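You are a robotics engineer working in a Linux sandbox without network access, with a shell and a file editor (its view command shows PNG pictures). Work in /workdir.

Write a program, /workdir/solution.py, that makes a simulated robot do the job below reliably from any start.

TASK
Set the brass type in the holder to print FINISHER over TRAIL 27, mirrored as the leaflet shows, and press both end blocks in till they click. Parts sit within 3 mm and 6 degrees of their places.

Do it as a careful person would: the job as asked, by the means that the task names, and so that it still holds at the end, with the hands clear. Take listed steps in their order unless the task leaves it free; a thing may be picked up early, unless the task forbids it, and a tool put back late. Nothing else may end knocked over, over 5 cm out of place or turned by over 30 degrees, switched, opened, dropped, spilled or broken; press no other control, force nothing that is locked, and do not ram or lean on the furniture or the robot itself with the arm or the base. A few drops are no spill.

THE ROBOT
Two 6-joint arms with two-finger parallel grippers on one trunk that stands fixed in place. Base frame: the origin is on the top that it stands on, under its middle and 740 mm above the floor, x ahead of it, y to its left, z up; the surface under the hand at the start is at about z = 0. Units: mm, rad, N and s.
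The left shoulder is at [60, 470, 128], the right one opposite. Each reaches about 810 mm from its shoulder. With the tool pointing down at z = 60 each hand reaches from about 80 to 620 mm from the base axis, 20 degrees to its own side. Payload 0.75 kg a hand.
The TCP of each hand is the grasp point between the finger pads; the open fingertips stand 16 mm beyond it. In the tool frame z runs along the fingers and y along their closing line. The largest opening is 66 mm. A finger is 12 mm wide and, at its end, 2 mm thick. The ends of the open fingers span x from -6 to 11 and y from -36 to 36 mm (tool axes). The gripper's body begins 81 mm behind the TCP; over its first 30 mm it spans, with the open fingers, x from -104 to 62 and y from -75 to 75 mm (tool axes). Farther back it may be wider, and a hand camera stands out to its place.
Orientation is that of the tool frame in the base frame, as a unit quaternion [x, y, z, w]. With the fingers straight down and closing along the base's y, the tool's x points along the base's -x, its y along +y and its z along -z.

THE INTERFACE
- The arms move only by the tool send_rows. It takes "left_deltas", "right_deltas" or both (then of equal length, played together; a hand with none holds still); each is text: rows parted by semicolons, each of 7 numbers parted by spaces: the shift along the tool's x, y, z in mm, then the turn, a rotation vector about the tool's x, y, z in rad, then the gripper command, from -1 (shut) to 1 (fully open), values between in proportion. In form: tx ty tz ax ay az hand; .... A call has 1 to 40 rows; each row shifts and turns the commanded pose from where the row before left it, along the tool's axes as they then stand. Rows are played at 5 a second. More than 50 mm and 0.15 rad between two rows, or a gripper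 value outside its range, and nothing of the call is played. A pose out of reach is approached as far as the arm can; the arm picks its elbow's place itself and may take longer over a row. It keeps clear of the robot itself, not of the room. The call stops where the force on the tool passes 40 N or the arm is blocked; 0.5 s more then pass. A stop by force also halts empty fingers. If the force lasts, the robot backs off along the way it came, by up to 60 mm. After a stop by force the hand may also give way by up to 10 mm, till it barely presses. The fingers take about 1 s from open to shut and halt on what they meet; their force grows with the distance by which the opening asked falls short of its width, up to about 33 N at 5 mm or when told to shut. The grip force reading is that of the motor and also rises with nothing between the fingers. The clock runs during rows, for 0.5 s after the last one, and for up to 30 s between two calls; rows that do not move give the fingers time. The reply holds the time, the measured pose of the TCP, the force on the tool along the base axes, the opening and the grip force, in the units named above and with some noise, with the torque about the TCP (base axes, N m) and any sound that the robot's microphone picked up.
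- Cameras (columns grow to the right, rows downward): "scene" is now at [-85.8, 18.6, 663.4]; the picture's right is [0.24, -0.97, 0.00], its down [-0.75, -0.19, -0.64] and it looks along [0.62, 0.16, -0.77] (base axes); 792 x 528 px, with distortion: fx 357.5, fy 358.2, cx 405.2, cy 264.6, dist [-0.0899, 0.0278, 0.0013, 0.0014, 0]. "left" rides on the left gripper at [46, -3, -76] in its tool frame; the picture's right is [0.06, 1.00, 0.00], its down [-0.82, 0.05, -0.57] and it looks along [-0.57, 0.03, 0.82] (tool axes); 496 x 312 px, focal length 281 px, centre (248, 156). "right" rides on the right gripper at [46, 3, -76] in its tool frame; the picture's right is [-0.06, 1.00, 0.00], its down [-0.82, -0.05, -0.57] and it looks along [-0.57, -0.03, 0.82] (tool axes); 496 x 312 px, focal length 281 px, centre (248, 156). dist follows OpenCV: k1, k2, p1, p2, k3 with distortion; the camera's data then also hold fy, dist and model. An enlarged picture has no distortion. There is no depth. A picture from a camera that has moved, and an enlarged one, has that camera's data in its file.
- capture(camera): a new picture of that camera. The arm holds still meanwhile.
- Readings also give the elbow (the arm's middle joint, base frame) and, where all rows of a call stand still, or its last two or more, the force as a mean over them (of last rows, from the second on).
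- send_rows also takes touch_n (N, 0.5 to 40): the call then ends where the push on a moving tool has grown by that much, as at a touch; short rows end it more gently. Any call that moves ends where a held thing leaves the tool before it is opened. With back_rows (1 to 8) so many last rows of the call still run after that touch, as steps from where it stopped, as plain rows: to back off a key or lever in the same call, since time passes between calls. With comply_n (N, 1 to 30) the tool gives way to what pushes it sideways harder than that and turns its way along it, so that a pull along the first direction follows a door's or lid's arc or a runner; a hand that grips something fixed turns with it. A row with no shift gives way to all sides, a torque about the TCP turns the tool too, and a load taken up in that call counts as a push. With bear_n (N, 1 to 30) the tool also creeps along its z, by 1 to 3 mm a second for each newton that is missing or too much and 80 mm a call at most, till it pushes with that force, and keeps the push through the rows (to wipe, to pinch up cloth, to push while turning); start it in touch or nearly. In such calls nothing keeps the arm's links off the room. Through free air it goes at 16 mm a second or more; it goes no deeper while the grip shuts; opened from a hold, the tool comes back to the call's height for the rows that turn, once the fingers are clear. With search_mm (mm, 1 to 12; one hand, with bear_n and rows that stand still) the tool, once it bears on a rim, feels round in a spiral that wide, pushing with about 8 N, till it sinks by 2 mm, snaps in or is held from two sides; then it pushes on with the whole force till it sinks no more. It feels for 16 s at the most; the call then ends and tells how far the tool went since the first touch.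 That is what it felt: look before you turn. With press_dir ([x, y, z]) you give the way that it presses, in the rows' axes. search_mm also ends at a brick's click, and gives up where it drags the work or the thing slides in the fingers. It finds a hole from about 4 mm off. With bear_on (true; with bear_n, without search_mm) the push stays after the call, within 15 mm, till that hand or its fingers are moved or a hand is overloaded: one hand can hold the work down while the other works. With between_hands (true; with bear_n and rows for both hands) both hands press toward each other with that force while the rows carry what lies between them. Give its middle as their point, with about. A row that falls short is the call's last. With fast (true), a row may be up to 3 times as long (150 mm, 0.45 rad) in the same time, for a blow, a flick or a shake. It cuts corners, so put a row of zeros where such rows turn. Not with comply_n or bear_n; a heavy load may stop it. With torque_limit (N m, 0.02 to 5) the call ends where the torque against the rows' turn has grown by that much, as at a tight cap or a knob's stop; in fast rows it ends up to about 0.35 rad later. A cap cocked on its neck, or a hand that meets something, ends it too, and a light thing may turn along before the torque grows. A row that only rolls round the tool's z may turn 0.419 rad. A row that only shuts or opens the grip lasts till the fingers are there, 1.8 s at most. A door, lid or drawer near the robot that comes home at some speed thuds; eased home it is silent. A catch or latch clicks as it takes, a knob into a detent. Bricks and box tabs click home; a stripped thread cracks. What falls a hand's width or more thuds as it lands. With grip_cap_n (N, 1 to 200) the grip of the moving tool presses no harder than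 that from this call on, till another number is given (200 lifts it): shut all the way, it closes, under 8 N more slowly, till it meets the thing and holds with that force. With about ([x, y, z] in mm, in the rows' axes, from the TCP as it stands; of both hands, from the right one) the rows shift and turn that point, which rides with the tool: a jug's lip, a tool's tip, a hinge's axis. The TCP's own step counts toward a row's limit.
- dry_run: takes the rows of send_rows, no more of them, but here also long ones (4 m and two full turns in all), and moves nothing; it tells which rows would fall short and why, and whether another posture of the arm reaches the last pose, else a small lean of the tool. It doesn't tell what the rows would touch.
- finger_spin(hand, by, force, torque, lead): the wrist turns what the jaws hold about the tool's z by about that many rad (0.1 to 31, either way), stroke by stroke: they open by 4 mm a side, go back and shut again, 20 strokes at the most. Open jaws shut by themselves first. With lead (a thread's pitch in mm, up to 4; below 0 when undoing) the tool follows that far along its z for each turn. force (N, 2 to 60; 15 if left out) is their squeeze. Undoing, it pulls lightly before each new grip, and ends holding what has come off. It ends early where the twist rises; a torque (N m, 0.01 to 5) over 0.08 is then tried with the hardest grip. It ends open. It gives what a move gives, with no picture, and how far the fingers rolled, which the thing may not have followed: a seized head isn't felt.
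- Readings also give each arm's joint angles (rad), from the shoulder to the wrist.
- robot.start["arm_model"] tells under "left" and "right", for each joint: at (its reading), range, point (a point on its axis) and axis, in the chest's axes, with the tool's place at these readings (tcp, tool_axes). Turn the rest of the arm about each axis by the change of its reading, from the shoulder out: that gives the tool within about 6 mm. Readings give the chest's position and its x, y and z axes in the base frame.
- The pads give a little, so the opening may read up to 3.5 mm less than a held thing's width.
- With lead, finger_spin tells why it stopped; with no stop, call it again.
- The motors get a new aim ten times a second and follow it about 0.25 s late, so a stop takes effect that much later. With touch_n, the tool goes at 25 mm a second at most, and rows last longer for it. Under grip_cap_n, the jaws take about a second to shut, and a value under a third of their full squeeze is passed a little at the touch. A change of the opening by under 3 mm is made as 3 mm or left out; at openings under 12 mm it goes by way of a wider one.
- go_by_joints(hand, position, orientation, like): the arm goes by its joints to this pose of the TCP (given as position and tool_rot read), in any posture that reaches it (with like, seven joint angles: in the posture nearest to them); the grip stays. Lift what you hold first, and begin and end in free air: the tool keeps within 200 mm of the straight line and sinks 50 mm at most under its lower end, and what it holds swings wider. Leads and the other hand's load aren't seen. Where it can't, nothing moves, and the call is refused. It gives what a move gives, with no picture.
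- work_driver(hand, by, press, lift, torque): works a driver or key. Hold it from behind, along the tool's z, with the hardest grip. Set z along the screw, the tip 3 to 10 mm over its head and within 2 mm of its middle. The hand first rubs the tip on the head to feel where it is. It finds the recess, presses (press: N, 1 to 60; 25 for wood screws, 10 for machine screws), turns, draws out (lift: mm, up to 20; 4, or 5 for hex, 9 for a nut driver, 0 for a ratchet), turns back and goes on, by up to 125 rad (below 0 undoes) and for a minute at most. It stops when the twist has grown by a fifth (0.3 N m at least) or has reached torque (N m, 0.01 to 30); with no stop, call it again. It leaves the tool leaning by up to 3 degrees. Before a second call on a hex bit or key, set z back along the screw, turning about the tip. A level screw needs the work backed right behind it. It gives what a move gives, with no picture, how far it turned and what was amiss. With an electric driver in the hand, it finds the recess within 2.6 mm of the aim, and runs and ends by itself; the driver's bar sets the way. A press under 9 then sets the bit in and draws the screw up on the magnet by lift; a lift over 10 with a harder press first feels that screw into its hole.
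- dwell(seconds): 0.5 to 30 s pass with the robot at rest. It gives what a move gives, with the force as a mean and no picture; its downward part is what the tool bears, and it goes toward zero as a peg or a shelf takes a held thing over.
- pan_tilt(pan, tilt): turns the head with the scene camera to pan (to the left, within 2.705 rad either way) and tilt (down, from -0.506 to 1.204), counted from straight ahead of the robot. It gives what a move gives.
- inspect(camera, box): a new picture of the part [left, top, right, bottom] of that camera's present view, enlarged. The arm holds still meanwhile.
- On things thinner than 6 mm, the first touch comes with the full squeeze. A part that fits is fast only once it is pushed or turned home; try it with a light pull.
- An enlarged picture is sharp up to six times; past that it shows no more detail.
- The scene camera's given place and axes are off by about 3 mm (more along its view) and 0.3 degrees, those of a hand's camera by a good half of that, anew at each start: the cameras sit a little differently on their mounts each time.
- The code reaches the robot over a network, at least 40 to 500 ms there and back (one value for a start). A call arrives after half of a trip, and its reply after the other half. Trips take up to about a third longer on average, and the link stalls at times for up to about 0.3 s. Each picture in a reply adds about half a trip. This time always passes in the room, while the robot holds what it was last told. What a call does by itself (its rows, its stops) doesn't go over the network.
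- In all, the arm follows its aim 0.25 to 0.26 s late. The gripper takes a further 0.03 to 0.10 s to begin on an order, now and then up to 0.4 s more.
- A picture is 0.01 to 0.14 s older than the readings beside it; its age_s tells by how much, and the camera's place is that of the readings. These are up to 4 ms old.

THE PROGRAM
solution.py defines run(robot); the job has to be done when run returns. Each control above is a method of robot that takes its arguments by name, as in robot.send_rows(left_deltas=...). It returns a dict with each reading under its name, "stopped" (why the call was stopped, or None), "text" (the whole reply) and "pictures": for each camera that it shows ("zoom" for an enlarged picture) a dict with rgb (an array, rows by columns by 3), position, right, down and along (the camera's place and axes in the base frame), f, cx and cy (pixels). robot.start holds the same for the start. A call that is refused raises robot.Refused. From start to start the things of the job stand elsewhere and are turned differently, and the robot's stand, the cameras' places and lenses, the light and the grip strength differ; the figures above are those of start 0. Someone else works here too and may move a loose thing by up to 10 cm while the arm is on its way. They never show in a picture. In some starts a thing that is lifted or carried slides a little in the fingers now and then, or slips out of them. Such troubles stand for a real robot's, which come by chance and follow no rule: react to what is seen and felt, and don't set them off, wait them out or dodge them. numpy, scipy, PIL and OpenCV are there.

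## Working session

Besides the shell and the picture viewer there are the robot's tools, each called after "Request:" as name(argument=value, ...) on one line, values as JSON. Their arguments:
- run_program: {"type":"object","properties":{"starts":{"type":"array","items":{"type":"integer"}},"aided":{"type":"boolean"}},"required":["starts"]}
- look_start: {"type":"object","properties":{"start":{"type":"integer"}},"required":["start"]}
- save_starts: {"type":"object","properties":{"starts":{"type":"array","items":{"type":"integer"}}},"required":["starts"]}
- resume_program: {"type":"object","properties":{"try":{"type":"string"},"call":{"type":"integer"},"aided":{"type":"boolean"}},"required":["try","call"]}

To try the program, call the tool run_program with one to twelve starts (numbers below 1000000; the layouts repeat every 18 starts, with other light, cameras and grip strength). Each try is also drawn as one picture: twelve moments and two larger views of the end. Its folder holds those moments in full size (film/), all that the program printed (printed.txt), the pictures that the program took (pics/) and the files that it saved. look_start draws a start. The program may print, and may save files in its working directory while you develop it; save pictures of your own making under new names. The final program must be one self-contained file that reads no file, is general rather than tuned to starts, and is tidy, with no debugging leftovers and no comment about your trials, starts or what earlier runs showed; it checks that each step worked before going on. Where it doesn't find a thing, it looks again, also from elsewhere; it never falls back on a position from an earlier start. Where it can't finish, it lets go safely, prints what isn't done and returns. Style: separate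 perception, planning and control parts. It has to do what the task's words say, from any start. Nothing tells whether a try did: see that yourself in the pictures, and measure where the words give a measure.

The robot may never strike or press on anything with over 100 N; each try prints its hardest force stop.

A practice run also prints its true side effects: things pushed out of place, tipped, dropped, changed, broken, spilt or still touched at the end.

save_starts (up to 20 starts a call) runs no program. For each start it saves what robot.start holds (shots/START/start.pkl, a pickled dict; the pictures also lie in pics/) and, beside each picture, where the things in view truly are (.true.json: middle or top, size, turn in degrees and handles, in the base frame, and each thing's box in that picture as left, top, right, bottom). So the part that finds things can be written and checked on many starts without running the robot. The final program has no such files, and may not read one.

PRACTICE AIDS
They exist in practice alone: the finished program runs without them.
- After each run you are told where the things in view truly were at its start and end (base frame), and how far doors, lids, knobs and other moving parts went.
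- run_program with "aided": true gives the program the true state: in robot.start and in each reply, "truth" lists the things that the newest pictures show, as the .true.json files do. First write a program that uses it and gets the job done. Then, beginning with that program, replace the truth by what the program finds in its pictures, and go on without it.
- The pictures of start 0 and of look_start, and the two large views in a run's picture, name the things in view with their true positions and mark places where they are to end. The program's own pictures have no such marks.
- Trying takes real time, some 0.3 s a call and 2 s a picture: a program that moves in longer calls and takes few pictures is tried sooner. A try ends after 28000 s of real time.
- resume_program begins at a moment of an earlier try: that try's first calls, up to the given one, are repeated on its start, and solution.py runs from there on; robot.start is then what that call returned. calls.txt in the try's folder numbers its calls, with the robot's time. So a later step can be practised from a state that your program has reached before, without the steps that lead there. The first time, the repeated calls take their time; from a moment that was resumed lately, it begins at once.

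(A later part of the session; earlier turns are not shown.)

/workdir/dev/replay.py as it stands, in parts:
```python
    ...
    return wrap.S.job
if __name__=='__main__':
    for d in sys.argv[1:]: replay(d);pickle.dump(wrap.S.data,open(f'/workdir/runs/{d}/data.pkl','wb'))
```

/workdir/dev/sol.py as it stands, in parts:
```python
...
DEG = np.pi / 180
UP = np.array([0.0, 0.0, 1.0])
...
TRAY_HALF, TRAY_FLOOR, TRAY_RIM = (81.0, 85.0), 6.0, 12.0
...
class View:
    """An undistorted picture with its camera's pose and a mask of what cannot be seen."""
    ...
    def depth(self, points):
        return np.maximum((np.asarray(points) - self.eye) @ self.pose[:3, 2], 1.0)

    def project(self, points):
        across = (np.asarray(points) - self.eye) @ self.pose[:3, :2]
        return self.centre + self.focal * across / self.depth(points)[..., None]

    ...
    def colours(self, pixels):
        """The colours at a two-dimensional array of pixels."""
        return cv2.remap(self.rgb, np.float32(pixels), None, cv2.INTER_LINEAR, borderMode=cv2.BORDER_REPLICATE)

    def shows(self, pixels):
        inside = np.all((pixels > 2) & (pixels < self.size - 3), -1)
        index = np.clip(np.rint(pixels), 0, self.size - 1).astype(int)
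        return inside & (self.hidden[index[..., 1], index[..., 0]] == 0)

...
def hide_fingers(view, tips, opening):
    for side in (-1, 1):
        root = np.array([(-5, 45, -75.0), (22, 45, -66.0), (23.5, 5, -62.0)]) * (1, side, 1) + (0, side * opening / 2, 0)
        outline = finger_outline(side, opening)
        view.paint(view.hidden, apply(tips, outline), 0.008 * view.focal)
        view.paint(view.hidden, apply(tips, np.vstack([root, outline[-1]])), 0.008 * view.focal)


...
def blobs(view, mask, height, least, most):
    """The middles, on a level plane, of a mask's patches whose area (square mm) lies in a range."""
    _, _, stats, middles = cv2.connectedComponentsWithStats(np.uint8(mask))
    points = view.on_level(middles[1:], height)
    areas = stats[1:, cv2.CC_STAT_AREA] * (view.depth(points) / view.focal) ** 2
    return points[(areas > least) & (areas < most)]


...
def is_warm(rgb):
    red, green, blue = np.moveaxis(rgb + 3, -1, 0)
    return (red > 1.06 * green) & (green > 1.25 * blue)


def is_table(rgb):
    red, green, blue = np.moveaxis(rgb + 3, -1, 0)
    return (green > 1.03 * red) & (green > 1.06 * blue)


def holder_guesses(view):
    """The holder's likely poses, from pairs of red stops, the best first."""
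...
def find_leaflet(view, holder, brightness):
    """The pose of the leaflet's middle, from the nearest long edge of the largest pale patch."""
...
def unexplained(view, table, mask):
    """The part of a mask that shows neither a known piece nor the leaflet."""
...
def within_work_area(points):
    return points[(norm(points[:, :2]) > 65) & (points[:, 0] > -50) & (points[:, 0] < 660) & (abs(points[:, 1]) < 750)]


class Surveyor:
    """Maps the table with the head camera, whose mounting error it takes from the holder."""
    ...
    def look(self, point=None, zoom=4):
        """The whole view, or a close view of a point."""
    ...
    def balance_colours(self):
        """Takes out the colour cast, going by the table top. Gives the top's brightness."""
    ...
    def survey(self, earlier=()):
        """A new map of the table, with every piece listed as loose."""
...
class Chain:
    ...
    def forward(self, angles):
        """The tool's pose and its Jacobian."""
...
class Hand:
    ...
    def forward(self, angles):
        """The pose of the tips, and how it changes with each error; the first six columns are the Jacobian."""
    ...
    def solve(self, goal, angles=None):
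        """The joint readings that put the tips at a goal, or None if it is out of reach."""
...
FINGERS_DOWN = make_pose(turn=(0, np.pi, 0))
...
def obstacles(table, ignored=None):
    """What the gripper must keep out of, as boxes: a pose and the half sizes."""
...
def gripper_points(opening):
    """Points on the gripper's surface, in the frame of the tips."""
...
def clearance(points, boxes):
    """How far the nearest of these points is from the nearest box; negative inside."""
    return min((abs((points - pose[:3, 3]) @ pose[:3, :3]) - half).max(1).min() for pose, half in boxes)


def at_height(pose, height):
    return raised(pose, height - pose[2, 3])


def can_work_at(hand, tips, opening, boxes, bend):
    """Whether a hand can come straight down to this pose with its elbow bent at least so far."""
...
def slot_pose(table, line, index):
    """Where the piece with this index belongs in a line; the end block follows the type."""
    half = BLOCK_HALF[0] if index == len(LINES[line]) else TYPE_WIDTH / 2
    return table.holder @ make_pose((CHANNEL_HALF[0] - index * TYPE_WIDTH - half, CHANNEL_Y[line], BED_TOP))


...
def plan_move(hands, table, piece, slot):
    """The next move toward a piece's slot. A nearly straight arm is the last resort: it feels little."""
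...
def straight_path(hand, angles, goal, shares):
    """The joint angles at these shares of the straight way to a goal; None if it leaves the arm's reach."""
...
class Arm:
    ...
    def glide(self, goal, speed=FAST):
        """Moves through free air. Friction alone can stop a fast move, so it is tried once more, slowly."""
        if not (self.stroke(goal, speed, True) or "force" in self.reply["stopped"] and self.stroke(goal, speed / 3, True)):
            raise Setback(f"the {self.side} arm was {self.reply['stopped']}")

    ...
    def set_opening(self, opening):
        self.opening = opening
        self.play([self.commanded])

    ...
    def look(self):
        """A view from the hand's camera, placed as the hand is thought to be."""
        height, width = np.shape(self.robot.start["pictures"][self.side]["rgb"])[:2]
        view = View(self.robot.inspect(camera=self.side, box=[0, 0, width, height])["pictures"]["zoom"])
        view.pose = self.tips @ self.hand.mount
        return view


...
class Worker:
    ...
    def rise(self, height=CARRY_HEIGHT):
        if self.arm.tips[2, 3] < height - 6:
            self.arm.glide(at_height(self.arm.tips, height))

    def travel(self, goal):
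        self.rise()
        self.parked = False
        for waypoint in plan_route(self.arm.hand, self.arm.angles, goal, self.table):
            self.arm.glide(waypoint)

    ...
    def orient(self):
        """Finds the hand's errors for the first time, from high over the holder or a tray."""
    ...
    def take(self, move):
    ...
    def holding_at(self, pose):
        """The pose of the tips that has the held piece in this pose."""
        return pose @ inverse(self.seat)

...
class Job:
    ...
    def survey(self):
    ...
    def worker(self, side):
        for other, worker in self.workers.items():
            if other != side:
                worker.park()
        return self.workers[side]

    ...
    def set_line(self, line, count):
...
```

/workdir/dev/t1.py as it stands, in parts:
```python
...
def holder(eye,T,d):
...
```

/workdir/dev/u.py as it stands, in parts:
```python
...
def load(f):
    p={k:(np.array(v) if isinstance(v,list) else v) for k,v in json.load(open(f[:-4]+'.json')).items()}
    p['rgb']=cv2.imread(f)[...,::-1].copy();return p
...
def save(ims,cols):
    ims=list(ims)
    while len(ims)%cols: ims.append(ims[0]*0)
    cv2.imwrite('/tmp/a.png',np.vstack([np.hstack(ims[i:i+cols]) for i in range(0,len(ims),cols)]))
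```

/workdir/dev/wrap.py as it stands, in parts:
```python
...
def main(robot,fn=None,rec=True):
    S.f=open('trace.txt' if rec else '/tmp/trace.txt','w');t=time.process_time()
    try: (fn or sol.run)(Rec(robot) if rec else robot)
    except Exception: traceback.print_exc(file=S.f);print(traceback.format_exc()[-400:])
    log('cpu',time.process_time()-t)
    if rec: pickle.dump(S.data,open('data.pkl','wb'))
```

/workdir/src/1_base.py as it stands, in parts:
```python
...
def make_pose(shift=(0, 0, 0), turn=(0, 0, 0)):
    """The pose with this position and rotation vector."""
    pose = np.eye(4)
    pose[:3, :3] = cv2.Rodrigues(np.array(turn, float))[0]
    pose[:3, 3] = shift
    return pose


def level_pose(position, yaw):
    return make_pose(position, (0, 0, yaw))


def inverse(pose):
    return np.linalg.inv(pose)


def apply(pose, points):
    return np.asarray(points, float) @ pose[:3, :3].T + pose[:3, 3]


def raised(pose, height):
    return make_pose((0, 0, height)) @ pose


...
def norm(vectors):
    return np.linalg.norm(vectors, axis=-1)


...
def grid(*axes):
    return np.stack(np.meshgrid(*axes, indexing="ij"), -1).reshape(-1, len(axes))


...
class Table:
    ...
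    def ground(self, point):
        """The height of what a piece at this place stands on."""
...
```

View /tmp/a.png

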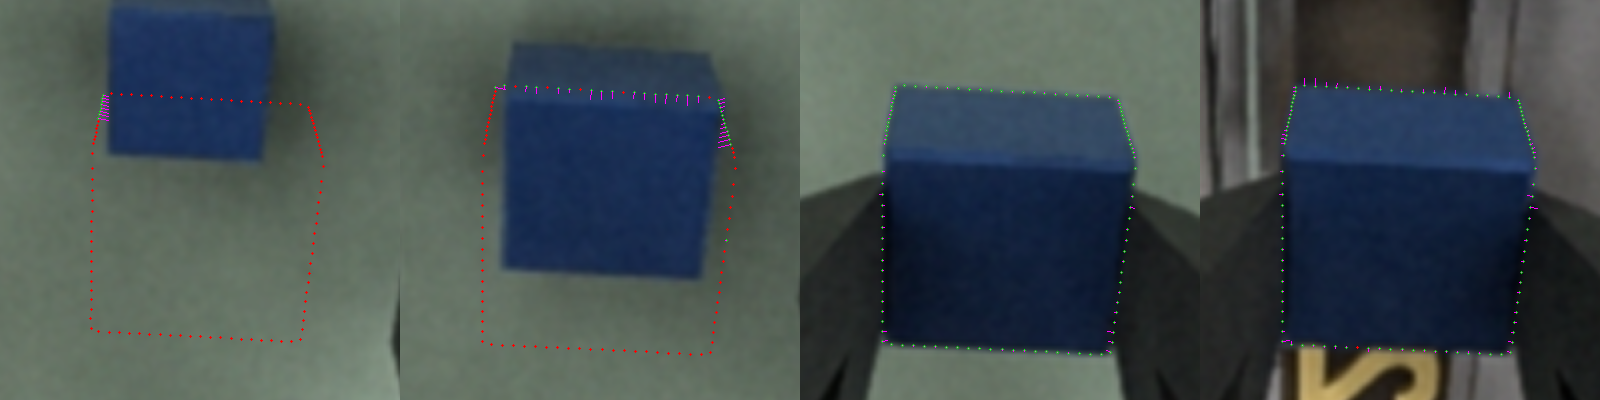

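```bash
cd /workdir && cat > solution.py <<'E'
import sys; sys.path.insert(0,'/workdir/dev')
from wrap import *
import wrap,u,copy
def exp(robot):
    job=Job(robot);job.survey();rng=np.random.default_rng(int(abs(job.table.holder[0,3])*100))
    try: job.set_line(0,3)
    except Setback: pass
    def reset():
        for w in job.workers.values():
            w.held=None;w.arm.set_opening(40.0);w.rise()
        job.survey()
    for name in list(rng.permutation(list('SHERTAL27')))[:7]+[' ','#','#']:
        try:
            t=job.table;ps=[p for p in t.loose if p.name==name and t.ground(p.middle)<7]
            if not ps: continue
            line=int(rng.integers(2));m=plan_move(job.hands,t,ps[0],slot_pose(t,line,int(rng.integers(3 if line==0 else 0,9))))
            w=job.worker(m.side);w.take(m);a=w.arm
            g=at_height(w.holding_at(m.goal),68);s=min(rng.uniform(0,1.25),1)
            p=straight_path(a.hand,a.angles,g,[s])[0];g=a.hand.forward(p)[0]
            w.travel(g)
            g2=raised(g,3)@make_pose(turn=(rng.normal()*.15,rng.choice([-1,1])*rng.uniform(.2,.55),0))
            if a.hand.solve(g2) is not None and clearance(apply(g2,gripper_points(40.)),obstacles(t))>5: a.glide(g2)
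            w.held=None;a.set_opening(40.0);a.glide(raised(g,10))
        except Setback as e: reset()
    reset();t=job.table;sv=job.surveyor;out=[]
    pts=[]
    cl=[sv.look(apply(t.holder,20*UP))]+[sv.look(x[:3,3]) for x in t.trays]+[sv.look(p,6) for p in within_work_area(blobs(sv.wide,unexplained(sv.wide,t,~is_table(sv.wide.rgb)),12,150,2500))]
    for v in cl:
        for col in (is_brass,is_blue):
            for p in within_work_area(blobs(v,cv2.erode(np.uint8(unexplained(v,t,col(v.rgb))),None),14,25,1500)):
                if all(norm(p-q)>18 for q in pts): pts.append(p)
    def pack(v): v=copy.copy(v);v.rgb=np.uint8(np.clip(v.rgb,0,255));return v.__dict__
    for p in pts: out.append(dict(p=p,views=[pack(sv.look(p,6))],loc=[]))
    robot.pan_tilt(pan=2.2,tilt=0);robot.capture(camera='scene')
    for o in sorted(out,key=lambda o:-o['p'][1]):
        p=o['p'];w=min(job.workers.values(),key=lambda w:norm(w.arm.chain.shoulder-p));w=job.worker(w.arm.side);a=w.arm;a.opening=66.
        try:
            if not w.oriented: w.orient()
            base=np.arctan2(*(p-a.chain.shoulder)[1::-1])
            for yaw,back in ((0,-20),(-135,70),(-45,70),(45,70),(135,70)):
                g=level_pose((p[0],p[1],75),base+yaw*DEG)@FINGERS_DOWN@make_pose((back,0,0))
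                if not can_work_at(a.hand,g,66.,obstacles(t),.3): continue
                w.travel(g);v=w.look();o['loc'].append(w.located)
                if yaw==0: o['truth']=[x for x in robot.capture(camera=a.side)['truth'] if norm(np.array(x['centre'])-p)<45]
                c=np.clip(v.project(p),v.size/6,v.size*5/6);box=[int(x) for x in np.r_[c-v.size/6,c+v.size/6]]
                full=robot.inspect(camera=a.side,box=[0,0,496,312])['pictures']['zoom']
                z=View(robot.inspect(camera=a.side,box=box)['pictures']['zoom']);z.pose=v.pose@inverse(View(full).pose)@z.pose
                hide_fingers(z,a.tips,a.width);o['views'].append(pack(z))
        except Setback as e: pass
    pickle.dump((t,out,[pack(v) for v in cl],pack(sv.wide)),open('drops.pkl','wb'))
    print(len(out),[len(o['views']) for o in out])
def run(robot):
    wrap.main(robot,exp)
E
```

```text
(no output)
```

Request:
run_program(starts=[0,1,2,3,4,9], aided=true)

```text
start 0: the program ran to its end; ended at 481 s after 322 calls; force stops 0; side effects: none; picture: runs/014_start0/film.png
truly, at the start (base frame, mm): letter f type middle [255.0, -38.0, 18.0], turned -72.0 degrees; letter i type middle [406.0, 462.0, 18.0], turned -92.0 degrees; letter n type middle [354.0, 419.0, 18.0], turned -92.0 degrees; letter i type middle [221.0, -96.0, 18.0], turned -72.0 degrees; letter s type middle [316.0, -65.0, 18.0], turned -72.0 degrees; letter h type middle [454.0, 415.0, 18.0], turned -92.0 degrees; letter e type middle [283.0, -123.0, 18.0], turned -72.0 degrees; letter r type middle [402.0, 372.0, 18.0], turned -92.0 degrees; letter t type middle [353.0, 374.0, 18.0], turned -92.0 degrees; letter r type middle [302.0, -22.0, 18.0], turned -72.0 degrees; letter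 a type middle [456.0, 460.0, 18.0], turned -92.0 degrees; letter i type middle [235.0, -139.0, 18.0], turned -72.0 degrees; letter l type middle [404.0, 417.0, 18.0], turned -92.0 degrees; blank space type middle [269.0, -80.0, 17.0], turned -72.0 degrees; figure two type middle [452.0, 370.0, 18.0], turned -92.0 degrees; figure seven type middle [207.0, -53.0, 18.0], turned -72.0 degrees
truly, at the end (base frame, mm): letter s type middle [236.0, 7.0, 8.0], turned -145.0 degrees; letter h type middle [416.0, 355.0, 18.0], turned -81.0 degrees; letter e type middle [226.0, -38.0, 14.0], turned -120.0 degrees; letter r type middle [302.0, -25.0, 18.0], turned -83.0 degrees; blank space type middle [287.0, 56.0, 8.0], turned -73.0 degrees; figure seven type middle [309.0, -4.0, 16.0], turned 13.0 degrees; type tray middle [269.0, -81.0, 6.0], turned -72.0 degrees; letter p type middle [330.0, -108.0, 18.0], turned -72.0 degrees; type tray middle [404.0, 417.0, 6.0], turned -92.0 degrees; leaflet middle [613.0, 209.0, 133.0], turned -91.0 degrees
4 [6, 6, 6, 6]

start 1: the program ran to its end; ended at 708 s after 357 calls; force stops 0; side effects: none; picture: runs/014_start1/film.png
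truly, at the start (base frame, mm): letter f type middle [397.0, -57.0, 18.0], turned -81.0 degrees; letter i type middle [357.0, 396.0, 18.0], turned -75.0 degrees; letter n type middle [321.0, 339.0, 18.0], turned -75.0 degrees; letter i type middle [355.0, -110.0, 18.0], turned -81.0 degrees; letter s type middle [453.0, -94.0, 18.0], turned -81.0 degrees; letter h type middle [417.0, 366.0, 18.0], turned -75.0 degrees; letter e type middle [411.0, -146.0, 18.0], turned -81.0 degrees; letter r type middle [381.0, 309.0, 18.0], turned -75.0 degrees; letter t type middle [333.0, 296.0, 18.0], turned -75.0 degrees; letter r type middle [446.0, -49.0, 18.0], turned -81.0 degrees; letter a type middle [405.0, 409.0, 18.0], turned -75.0 degrees; letter i type middle [362.0, -154.0, 18.0], turned -81.0 degrees; letter l type middle [369.0, 352.0, 18.0], turned -75.0 degrees; blank space type middle [404.0, -102.0, 17.0], turned -81.0 degrees; figure two type middle [429.0, 322.0, 18.0], turned -75.0 degrees; figure seven type middle [347.0, -65.0, 18.0], turned -81.0 degrees
truly, at the end (base frame, mm): 
4 [6, 6, 6, 6]

start 2: the program ran to its end; ended at 628 s after 373 calls; force stops 0; side effects: none; picture: runs/014_start2/film.png
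truly, at the start (base frame, mm): letter f type middle [456.0, -57.0, 18.0], turned -108.0 degrees; letter i type middle [255.0, 392.0, 18.0], turned -55.0 degrees; letter n type middle [240.0, 326.0, 18.0], turned -55.0 degrees; letter i type middle [395.0, -85.0, 18.0], turned -108.0 degrees; letter s type middle [491.0, -115.0, 18.0], turned -108.0 degrees; letter h type middle [322.0, 384.0, 18.0], turned -55.0 degrees; letter e type middle [429.0, -143.0, 18.0], turned -108.0 degrees; letter r type middle [307.0, 318.0, 18.0], turned -55.0 degrees; letter t type middle [266.0, 289.0, 18.0], turned -55.0 degrees; letter r type middle [504.0, -72.0, 18.0], turned -108.0 degrees; letter a type middle [296.0, 420.0, 18.0], turned -55.0 degrees; letter i type middle [382.0, -128.0, 18.0], turned -108.0 degrees; letter l type middle [281.0, 355.0, 18.0], turned -55.0 degrees; blank space type middle [443.0, -100.0, 17.0], turned -108.0 degrees; figure two type middle [348.0, 347.0, 18.0], turned -55.0 degrees; figure seven type middle [409.0, -42.0, 18.0], turned -108.0 degrees
truly, at the end (base frame, mm): letter f type middle [407.0, 108.0, 34.0], turned -89.0 degrees; letter n type middle [407.0, 139.0, 34.0], turned -89.0 degrees; letter i type middle [407.0, 123.0, 34.0], turned -90.0 degrees; letter r type middle [353.0, 194.0, 33.0], turned 1.0 degrees; letter t type middle [407.0, 172.0, 34.0], turned -90.0 degrees; letter r type middle [504.0, -72.0, 18.0], turned -107.0 degrees; end block middle [381.0, 217.0, 32.0], turned 87.0 degrees; type tray middle [443.0, -100.0, 6.0], turned -107.0 degrees; leaflet middle [666.0, 132.0, 133.0], turned -90.0 degrees; letter p type middle [477.0, -158.0, 18.0], turned -107.0 degrees; stamping foil roll middle [680.0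, -380.0, 30.0], turned -77.0 degrees
4 [6, 6, 6, 6]

start 3: the program ran to its end; ended at 511 s after 330 calls; force stops 0; side effects: none; picture: runs/014_start3/film.png
truly, at the start (base frame, mm): letter f type middle [472.0, -35.0, 18.0], turned -112.0 degrees; letter i type middle [369.0, 432.0, 18.0], turned -66.0 degrees; letter n type middle [342.0, 370.0, 18.0], turned -66.0 degrees; letter i type middle [409.0, -58.0, 18.0], turned -112.0 degrees; letter s type middle [502.0, -95.0, 18.0], turned -112.0 degrees; letter h type middle [433.0, 411.0, 18.0], turned -66.0 degrees; letter e type middle [439.0, -118.0, 18.0], turned -112.0 degrees; letter r type middle [406.0, 350.0, 18.0], turned -66.0 degrees; letter t type middle [360.0, 329.0, 18.0], turned -66.0 degrees; letter r type middle [519.0, -53.0, 18.0], turned -112.0 degrees; letter a type middle [414.0, 452.0, 18.0], turned -66.0 degrees; letter i type middle [392.0, -99.0, 18.0], turned -112.0 degrees; letter l type middle [387.0, 391.0, 18.0], turned -66.0 degrees; blank space type middle [455.0, -76.0, 17.0], turned -112.0 degrees; figure two type middle [451.0, 370.0, 18.0], turned -66.0 degrees; figure seven type middle [426.0, -16.0, 18.0], turned -112.0 degrees
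truly, at the end (base frame, mm): letter f type middle [407.0, 107.0, 34.0], turned -90.0 degrees; letter n type middle [407.0, 137.0, 34.0], turned -90.0 degrees; letter i type middle [407.0, 122.0, 34.0], turned -90.0 degrees; letter s type middle [408.0, -59.0, 16.0], turned -115.0 degrees; letter e type middle [439.0, -118.0, 18.0], turned -112.0 degrees; letter r type middle [519.0, -53.0, 18.0], turned -112.0 degrees; letter i type middle [392.0, -99.0, 18.0], turned -112.0 degrees; blank space type middle [377.0, -51.0, 22.0], turned -104.0 degrees; letter p type middle [485.0, -137.0, 18.0], turned -112.0 degrees; type tray middle [456.0, -76.0, 6.0], turned -112.0 degrees; leaflet middle [679.0, 170.0, 133.0], turned -90.0 degrees
3 [6, 6, 4]

start 4: the program ran to its end; ended at 361 s after 242 calls; force stops 0; side effects: none; picture: runs/014_start4/film.png
truly, at the start (base frame, mm): letter f type middle [341.0, 4.0, 18.0], turned -88.0 degrees; letter i type middle [263.0, 446.0, 18.0], turned -84.0 degrees; letter n type middle [218.0, 396.0, 18.0], turned -84.0 degrees; letter i type middle [292.0, -43.0, 18.0], turned -88.0 degrees; letter s type middle [392.0, -40.0, 18.0], turned -88.0 degrees; letter h type middle [318.0, 407.0, 18.0], turned -84.0 degrees; letter e type middle [343.0, -86.0, 18.0], turned -88.0 degrees; letter r type middle [273.0, 357.0, 18.0], turned -84.0 degrees; letter t type middle [223.0, 351.0, 18.0], turned -84.0 degrees; letter r type middle [391.0, 5.0, 18.0], turned -88.0 degrees; letter a type middle [313.0, 452.0, 18.0], turned -84.0 degrees; letter i type middle [293.0, -88.0, 18.0], turned -88.0 degrees; letter l type middle [268.0, 402.0, 18.0], turned -84.0 degrees; blank space type middle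 [342.0, -41.0, 17.0], turned -88.0 degrees; figure two type middle [323.0, 363.0, 18.0], turned -84.0 degrees; figure seven type middle [291.0, 2.0, 18.0], turned -88.0 degrees
truly, at the end (base frame, mm): letter n type middle [407.0, 138.0, 34.0], turned -90.0 degrees; figure two type middle [409.0, 228.0, 35.0], turned -153.0 degrees; end block middle [384.0, 201.0, 35.0], turned 179.0 degrees; leaflet middle [612.0, 85.0, 133.0], turned -89.0 degrees; type tray middle [342.0, -41.0, 6.0], turned -88.0 degrees; stamping foil roll middle [680.0, -380.0, 30.0], turned -77.0 degrees
1 [6]

start 9: the program ran to its end; ended at 414 s after 227 calls; force stops 0; side effects: none; picture: runs/014_start9/film.png
truly, at the start (base frame, mm): letter f type middle [281.0, -44.0, 18.0], turned -72.0 degrees; letter i type middle [379.0, 467.0, 18.0], turned -91.0 degrees; letter n type middle [328.0, 423.0, 18.0], turned -91.0 degrees; letter i type middle [248.0, -102.0, 18.0], turned -72.0 degrees; letter s type middle [343.0, -71.0, 18.0], turned -72.0 degrees; letter h type middle [428.0, 421.0, 18.0], turned -91.0 degrees; letter e type middle [309.0, -130.0, 18.0], turned -72.0 degrees; letter r type middle [377.0, 377.0, 18.0], turned -91.0 degrees; letter t type middle [327.0, 378.0, 18.0], turned -91.0 degrees; letter r type middle [329.0, -29.0, 18.0], turned -72.0 degrees; letter a type middle [429.0, 466.0, 18.0], turned -91.0 degrees; letter i type middle [262.0, -145.0, 18.0], turned -72.0 degrees; letter l type middle [378.0, 422.0, 18.0], turned -91.0 degrees; blank space type middle [295.0, -87.0, 17.0], turned -72.0 degrees; figure two type middle [427.0, 376.0, 18.0], turned -91.0 degrees; figure seven type middle [234.0, -60.0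, 18.0], turned -72.0 degrees
truly, at the end (base frame, mm): letter a type middle [390.0, 365.0, 14.0], turned -158.0 degrees; leaflet middle [652.0, 170.0, 133.0], turned -107.0 degrees; type tray middle [378.0, 422.0, 6.0], turned -91.0 degrees; stamping foil roll middle [680.0, -380.0, 30.0], turned -77.0 degrees
7 [6, 1, 1, 3, 3, 3, 1]
```

```bash
cd /workdir/dev && cat > dr.py <<'E'
import u,pickle,sol,numpy as np,cv2,glob
from sol import *
def unpack(d):
    v=View.__new__(View);v.__dict__=dict(d);v.rgb=np.float32(v.rgb);return v
def cases(pat='*'):
    out=[]
    for f in sorted(glob.glob(f'/workdir/runs/{pat}/drops.pkl')):
        t,O,cl,wide=pickle.load(open(f,'rb'))
        for o in O: o['views']=[unpack(v) for v in o['views']];o['table']=t;o['run']=f.split('/')[-2];out.append(o)
    return out
def crop(v,p,mm=28,px=150,E=None):
    c=v.project(p);h=mm*v.focal/v.depth(p);k=px/2/h
    M=np.array([[k,0,px/2-k*c[0]],[0,k,px/2-k*c[1]]]);im=cv2.warpAffine(np.uint8(np.clip(v.rgb,0,255))[...,::-1].copy(),M,(px,px),flags=cv2.INTER_AREA)
    if E is not None:
        for q in (v.project(E[:,:3])-c)*k+px/2: cv2.circle(im,(int(round(q[0])),int(round(q[1]))),0,(255,0,255),-1)
    return im
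if __name__=='__main__':
    C=cases();ims=[]
    for i,o in enumerate(C):
        print(i,o['run'],o['p'].round(),o['loc'],[(x['name'][7:12],x['centre'],x['tilt']) for x in o.get('truth',[]) if norm(x['centre']-o['p'])<28])
        r=[crop(v,o['p']) for v in o['views']];r+=[r[0]*0]*(6-len(r));cv2.putText(r[0],str(i),(2,14),0,.5,(0,255,255));ims+=r
    u.save(ims,12)
E
python3 dr.py; grep -h SETBACK ../runs/014_*/trace.txt | cut -c13-100 | sort | uniq -c
```

```text
0 014_start0 [424. 358.  14.] [False, True, True, True, True] [('h typ', [416.0, 355.0, 18.0], 52)]
1 014_start0 [394. 360.  14.] [True, True, True, True, True] [('h typ', [416.0, 355.0, 18.0], 52), ('r typ', [402.0, 377.0, 14.0], 90), ('a typ', [394.0, 353.0, 19.0], 40)]
2 014_start0 [319.  -2.  14.] [True, True, True, True, True] []
3 014_start0 [220. -32.  14.] [True, True, True, True, True] []
4 014_start1 [415. 244.  14.] [True, False, True, True, True] []
5 014_start1 [340. 254.  14.] [True, False, True, True, True] []
6 014_start1 [360. -53.  14.] [True, True, True, True, True] [('seven', [358.0, -53.0, 14.0], 90)]
7 014_start1 [267. -41.  14.] [True, True, True, True, True] [('e typ', [263.0, -39.0, 8.0], 90)]
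8 014_start2 [334. 317.  14.] [True, True, True, True, True] [('h typ', [345.0, 325.0, 14.0], 90)]
9 014_start2 [358. 199.  14.] [True, True, True, True, True] [('r typ', [353.0, 194.0, 33.0], 117)]
10 014_start2 [274. 288.  14.] [True, True, True, True, True] [('l typ', [276.0, 300.0, 14.0], 90)]
11 014_start2 [395. 222.  14.] [True, False, True, True, True] [('ck', [381.0, 217.0, 32.0], 180)]
12 014_start3 [444. 303.  14.] [True, True, True, True, True] [('l typ', [456.0, 318.0, 8.0], 90)]
13 014_start3 [415. 119.  14.] [True, True, True, True, True] [('f typ', [407.0, 107.0, 34.0], 0), ('n typ', [407.0, 137.0, 34.0], 0), ('i typ', [407.0, 122.0, 34.0], 0)]
14 014_start3 [417. -65.  14.] [True, True, True] [('s typ', [408.0, -59.0, 16.0], 90)]
15 014_start4 [401. 210.  14.] [True, False, True, True, True] []
16 014_start9 [380. 356.  14.] [True, False, True, True, False] [('a typ', [390.0, 365.0, 14.0], 90)]
17 014_start9 [603.  92.  14.] [] []
18 014_start9 [562.  92.  14.] [] []
19 014_start9 [651. 347.  14.] [False, False] []
20 014_start9 [602. 344.  14.] [False, False] []
21 014_start9 [618. 238.  14.] [False, False] []
22 014_start9 [653. 237.  14.] [] []
      1 SETBACK the F is not where it was
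      1 SETBACK the blank is not where it was
```

View /tmp/a.png

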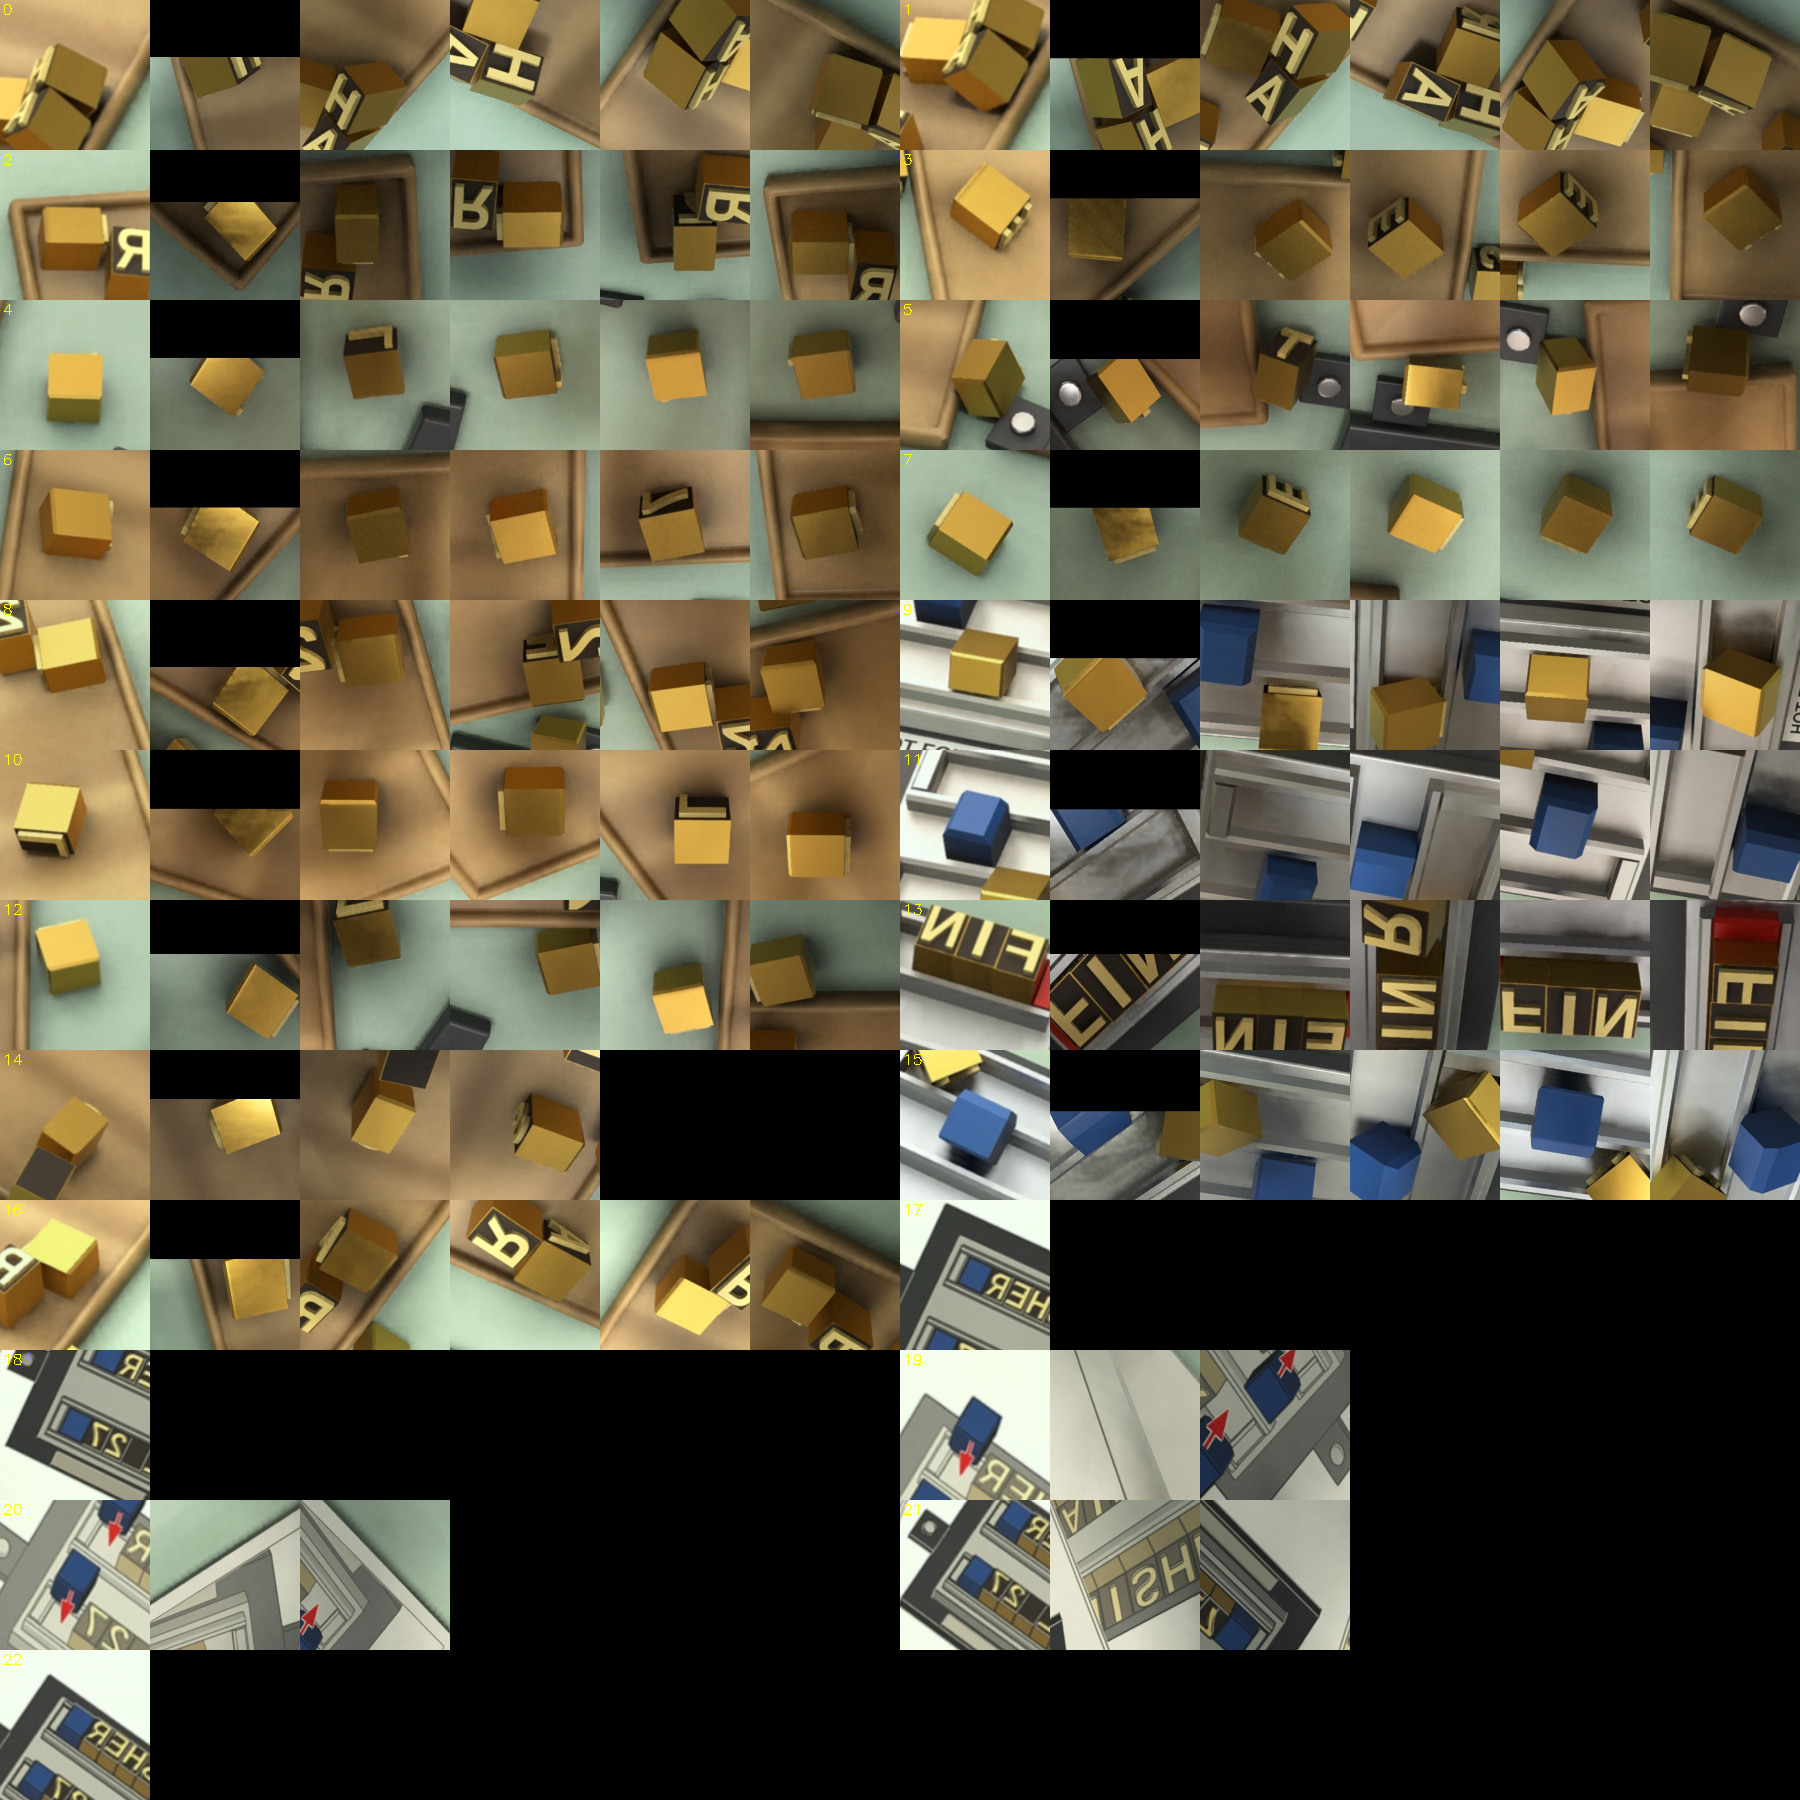

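```bash
cd /workdir/dev && grep -h SURVEY ../runs/014_start9/trace.txt | cut -c1-100; cat > x.py <<'E'
from dr import *
t,O,cl,wide=pickle.load(open('../runs/014_start9/drops.pkl','rb'));v=unpack(wide)
spots = v.project(grid(np.arange(80, 500, 15.0), np.arange(-350, 350, 15.0), [0.0]));b=np.median(v.colours(spots[None])[0][:,1])
red, green, blue = np.moveaxis(v.rgb, -1, 0)
pale = (red > 0.98 * green) & (red < 1.2 * green) & (blue > 0.75 * green) & (green > 0.75 * b)
print(b,v.rgb[130,400],v.rgb[200,300])
u.save([np.uint8(v.rgb)[...,::-1],np.uint8(np.dstack([pale]*3))*255],2)
E
python3 x.py
```

```text
  12    3.0 SURVEY [377.34 171.7 ] leaf None trays 2 bare 353 20 'A'(424,467,-91) 'H'(423,422,-92) '
 165  322.3 SURVEY [377.34 171.7 ] leaf None trays 2 bare 366 13 'L'(374,423,-92) 'T'(323,380,-92) '
232.63232 [161. 156. 138.] [205. 232. 202.]
```

View /tmp/a.png

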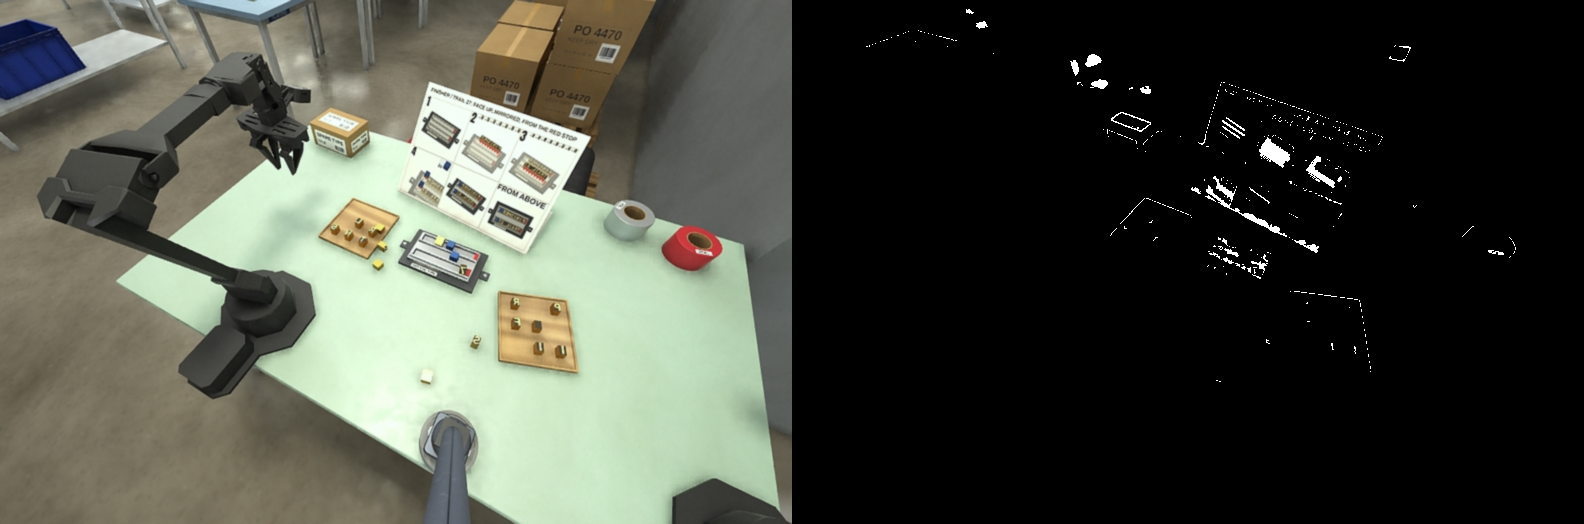

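Request:
save_starts(starts=[100,101,102,103,104,105,106,107,108,109,110,111,112,113,114,115,116,117,118,119])

```text
shots/100: start.pkl, pics/000_scene.true.json, pics/000_right.true.json, pics/000_left.true.json
shots/101: start.pkl, pics/000_scene.true.json, pics/000_right.true.json, pics/000_left.true.json
shots/102: start.pkl, pics/000_scene.true.json, pics/000_right.true.json, pics/000_left.true.json
shots/103: start.pkl, pics/000_scene.true.json, pics/000_right.true.json, pics/000_left.true.json
shots/104: start.pkl, pics/000_scene.true.json, pics/000_right.true.json, pics/000_left.true.json
shots/105: start.pkl, pics/000_scene.true.json, pics/000_right.true.json, pics/000_left.true.json
shots/106: start.pkl, pics/000_scene.true.json, pics/000_right.true.json, pics/000_left.true.json
shots/107: start.pkl, pics/000_scene.true.json, pics/000_right.true.json, pics/000_left.true.json
shots/108: start.pkl, pics/000_scene.true.json, pics/000_right.true.json, pics/000_left.true.json
shots/109: start.pkl, pics/000_scene.true.json, pics/000_right.true.json, pics/000_left.true.json
shots/110: start.pkl, pics/000_scene.true.json, pics/000_right.true.json, pics/000_left.true.json
shots/111: start.pkl, pics/000_scene.true.json, pics/000_right.true.json, pics/000_left.true.json
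shots/112: start.pkl, pics/000_scene.true.json, pics/000_right.true.json, pics/000_left.true.json
shots/113: start.pkl, pics/000_scene.true.json, pics/000_right.true.json, pics/000_left.true.json
shots/114: start.pkl, pics/000_scene.true.json, pics/000_right.true.json, pics/000_left.true.json
shots/115: start.pkl, pics/000_scene.true.json, pics/000_right.true.json, pics/000_left.true.json
shots/116: start.pkl, pics/000_scene.true.json, pics/000_right.true.json, pics/000_left.true.json
shots/117: start.pkl, pics/000_scene.true.json, pics/000_right.true.json, pics/000_left.true.json
shots/118: start.pkl, pics/000_scene.true.json, pics/000_right.true.json, pics/000_left.true.json
shots/119: start.pkl, pics/000_scene.true.json, pics/000_right.true.json, pics/000_left.true.json
```

```bash
cd /workdir/dev && grep -l find_leaflet t*.py; cat $(grep -l find_leaflet t*.py | tail -1) | head -30
```

```text
(no output)
```

Request:
save_starts(starts=[120,121,122,123,124,125,126,127,128,129,130,131,132,133,134,135,136,137,138,139])

```text
shots/120: start.pkl, pics/000_scene.true.json, pics/000_right.true.json, pics/000_left.true.json
shots/121: start.pkl, pics/000_scene.true.json, pics/000_right.true.json, pics/000_left.true.json
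shots/122: start.pkl, pics/000_scene.true.json, pics/000_right.true.json, pics/000_left.true.json
shots/123: start.pkl, pics/000_scene.true.json, pics/000_right.true.json, pics/000_left.true.json
shots/124: start.pkl, pics/000_scene.true.json, pics/000_right.true.json, pics/000_left.true.json
shots/125: start.pkl, pics/000_scene.true.json, pics/000_right.true.json, pics/000_left.true.json
shots/126: start.pkl, pics/000_scene.true.json, pics/000_right.true.json, pics/000_left.true.json
shots/127: start.pkl, pics/000_scene.true.json, pics/000_right.true.json, pics/000_left.true.json
shots/128: start.pkl, pics/000_scene.true.json, pics/000_right.true.json, pics/000_left.true.json
shots/129: start.pkl, pics/000_scene.true.json, pics/000_right.true.json, pics/000_left.true.json
shots/130: start.pkl, pics/000_scene.true.json, pics/000_right.true.json, pics/000_left.true.json
shots/131: start.pkl, pics/000_scene.true.json, pics/000_right.true.json, pics/000_left.true.json
shots/132: start.pkl, pics/000_scene.true.json, pics/000_right.true.json, pics/000_left.true.json
shots/133: start.pkl, pics/000_scene.true.json, pics/000_right.true.json, pics/000_left.true.json
shots/134: start.pkl, pics/000_scene.true.json, pics/000_right.true.json, pics/000_left.true.json
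shots/135: start.pkl, pics/000_scene.true.json, pics/000_right.true.json, pics/000_left.true.json
shots/136: start.pkl, pics/000_scene.true.json, pics/000_right.true.json, pics/000_left.true.json
shots/137: start.pkl, pics/000_scene.true.json, pics/000_right.true.json, pics/000_left.true.json
shots/138: start.pkl, pics/000_scene.true.json, pics/000_right.true.json, pics/000_left.true.json
shots/139: start.pkl, pics/000_scene.true.json, pics/000_right.true.json, pics/000_left.true.json
```

```bash
cd /workdir/dev && cat > wide.py <<'E'
"wide-view perception on saved starts"
import u,pickle,sol,numpy as np,cv2,glob,json,sys
from sol import *
class R:
    def __init__(s,n):
        s.start=pickle.load(open(f'../shots/{n}/start.pkl','rb'));p=dict(s.start['pictures']['scene'])
        K=np.array([[p['f'],0,p['cx']-.5],[0,p['fy'],p['cy']-.5],[0,0,1]]);K2=K.copy();K2[0,0]=K2[1,1]=p['f']=p['f']*.94
        p['rgb']=cv2.undistort(np.array(p['rgb']),K,np.array(p['dist']),None,K2);s.p=p
        T=json.load(open(f'../shots/{n}/pics/000_scene.true.json'));s.T=T if isinstance(T,list) else T['things']
    def inspect(s,**k): return {'pictures':{'zoom':s.p}}
if __name__=='__main__':
  ims=[]
  for n in sorted(int(d.split('/')[-1]) for d in glob.glob('../shots/*')):
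    r=R(n);s=Surveyor(r);s.wide=v=s.look();b=s.balance_colours();G=holder_guesses(v)
    L=find_leaflet(v,G[0] if G else make_pose((380,170,0)),b);tl=[x for x in r.T if x['name']=='leaflet']
    tr=within_work_area(blobs(v, is_warm(v.rgb), TRAY_FLOOR, 12000, 50000))
    spots = grid(np.arange(80, 500, 20.0), np.arange(-300, 400, 20.0), [0.0]);around = v.project(spots[:, None] + grid([-35, 0, 35], [-35, 0, 35], [0]));nb=(is_table(v.colours(around)) & v.shows(around)).all(1).sum()
    bad=not G or L is None or len(tr)!=2 or nb<200
    if bad or b>225 or b<130: print(n,'b%.0f'%b,s.balance,len(G),None if L is None else L[:2,3].round(),len(tr),nb,'BAD' if bad else '')
    if bad: im=cv2.resize(np.uint8(np.clip(v.rgb,0,255))[...,::-1],(450,300));cv2.putText(im,str(n),(2,14),0,.5,(0,255,255));ims.append(im)
  u.save(ims[:12],4)
E
python3 wide.py
```

```text
7 b198 [1.01 1.   0.96] 1 [558.  -3.] 3 253 BAD
9 b232 [0.96 1.   0.99] 1 [607. 237.] 2 348 
10 b190 [0.97 1.   1.02] 1 None 3 247 BAD
16 b129 [0.98 1.   0.98] 1 [455. 112.] 3 170 BAD
106 b165 [0.86 1.   1.08] 1 [576. 237.] 3 159 BAD
107 b203 [0.97 1.   0.99] 1 None 2 379 BAD
109 b172 [0.97 1.   1.02] 1 None 2 352 BAD
113 b226 [0.97 1.   0.98] 1 [544.  33.] 3 242 BAD
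115 b140 [1.01 1.   0.99] 1 [553.  -9.] 3 245 BAD
118 b160 [0.92 1.   0.99] 1 [543.  65.] 3 246 BAD
119 b165 [1.02 1.   0.97] 1 None 2 371 BAD
122 b226 [1.   1.   0.93] 1 [652. 253.] 2 415 
124 b160 [1.03 1.   0.98] 1 [443. 110.] 3 160 BAD
131 b166 [0.97 1.   1.03] 1 [543.  35.] 3 249 BAD
```

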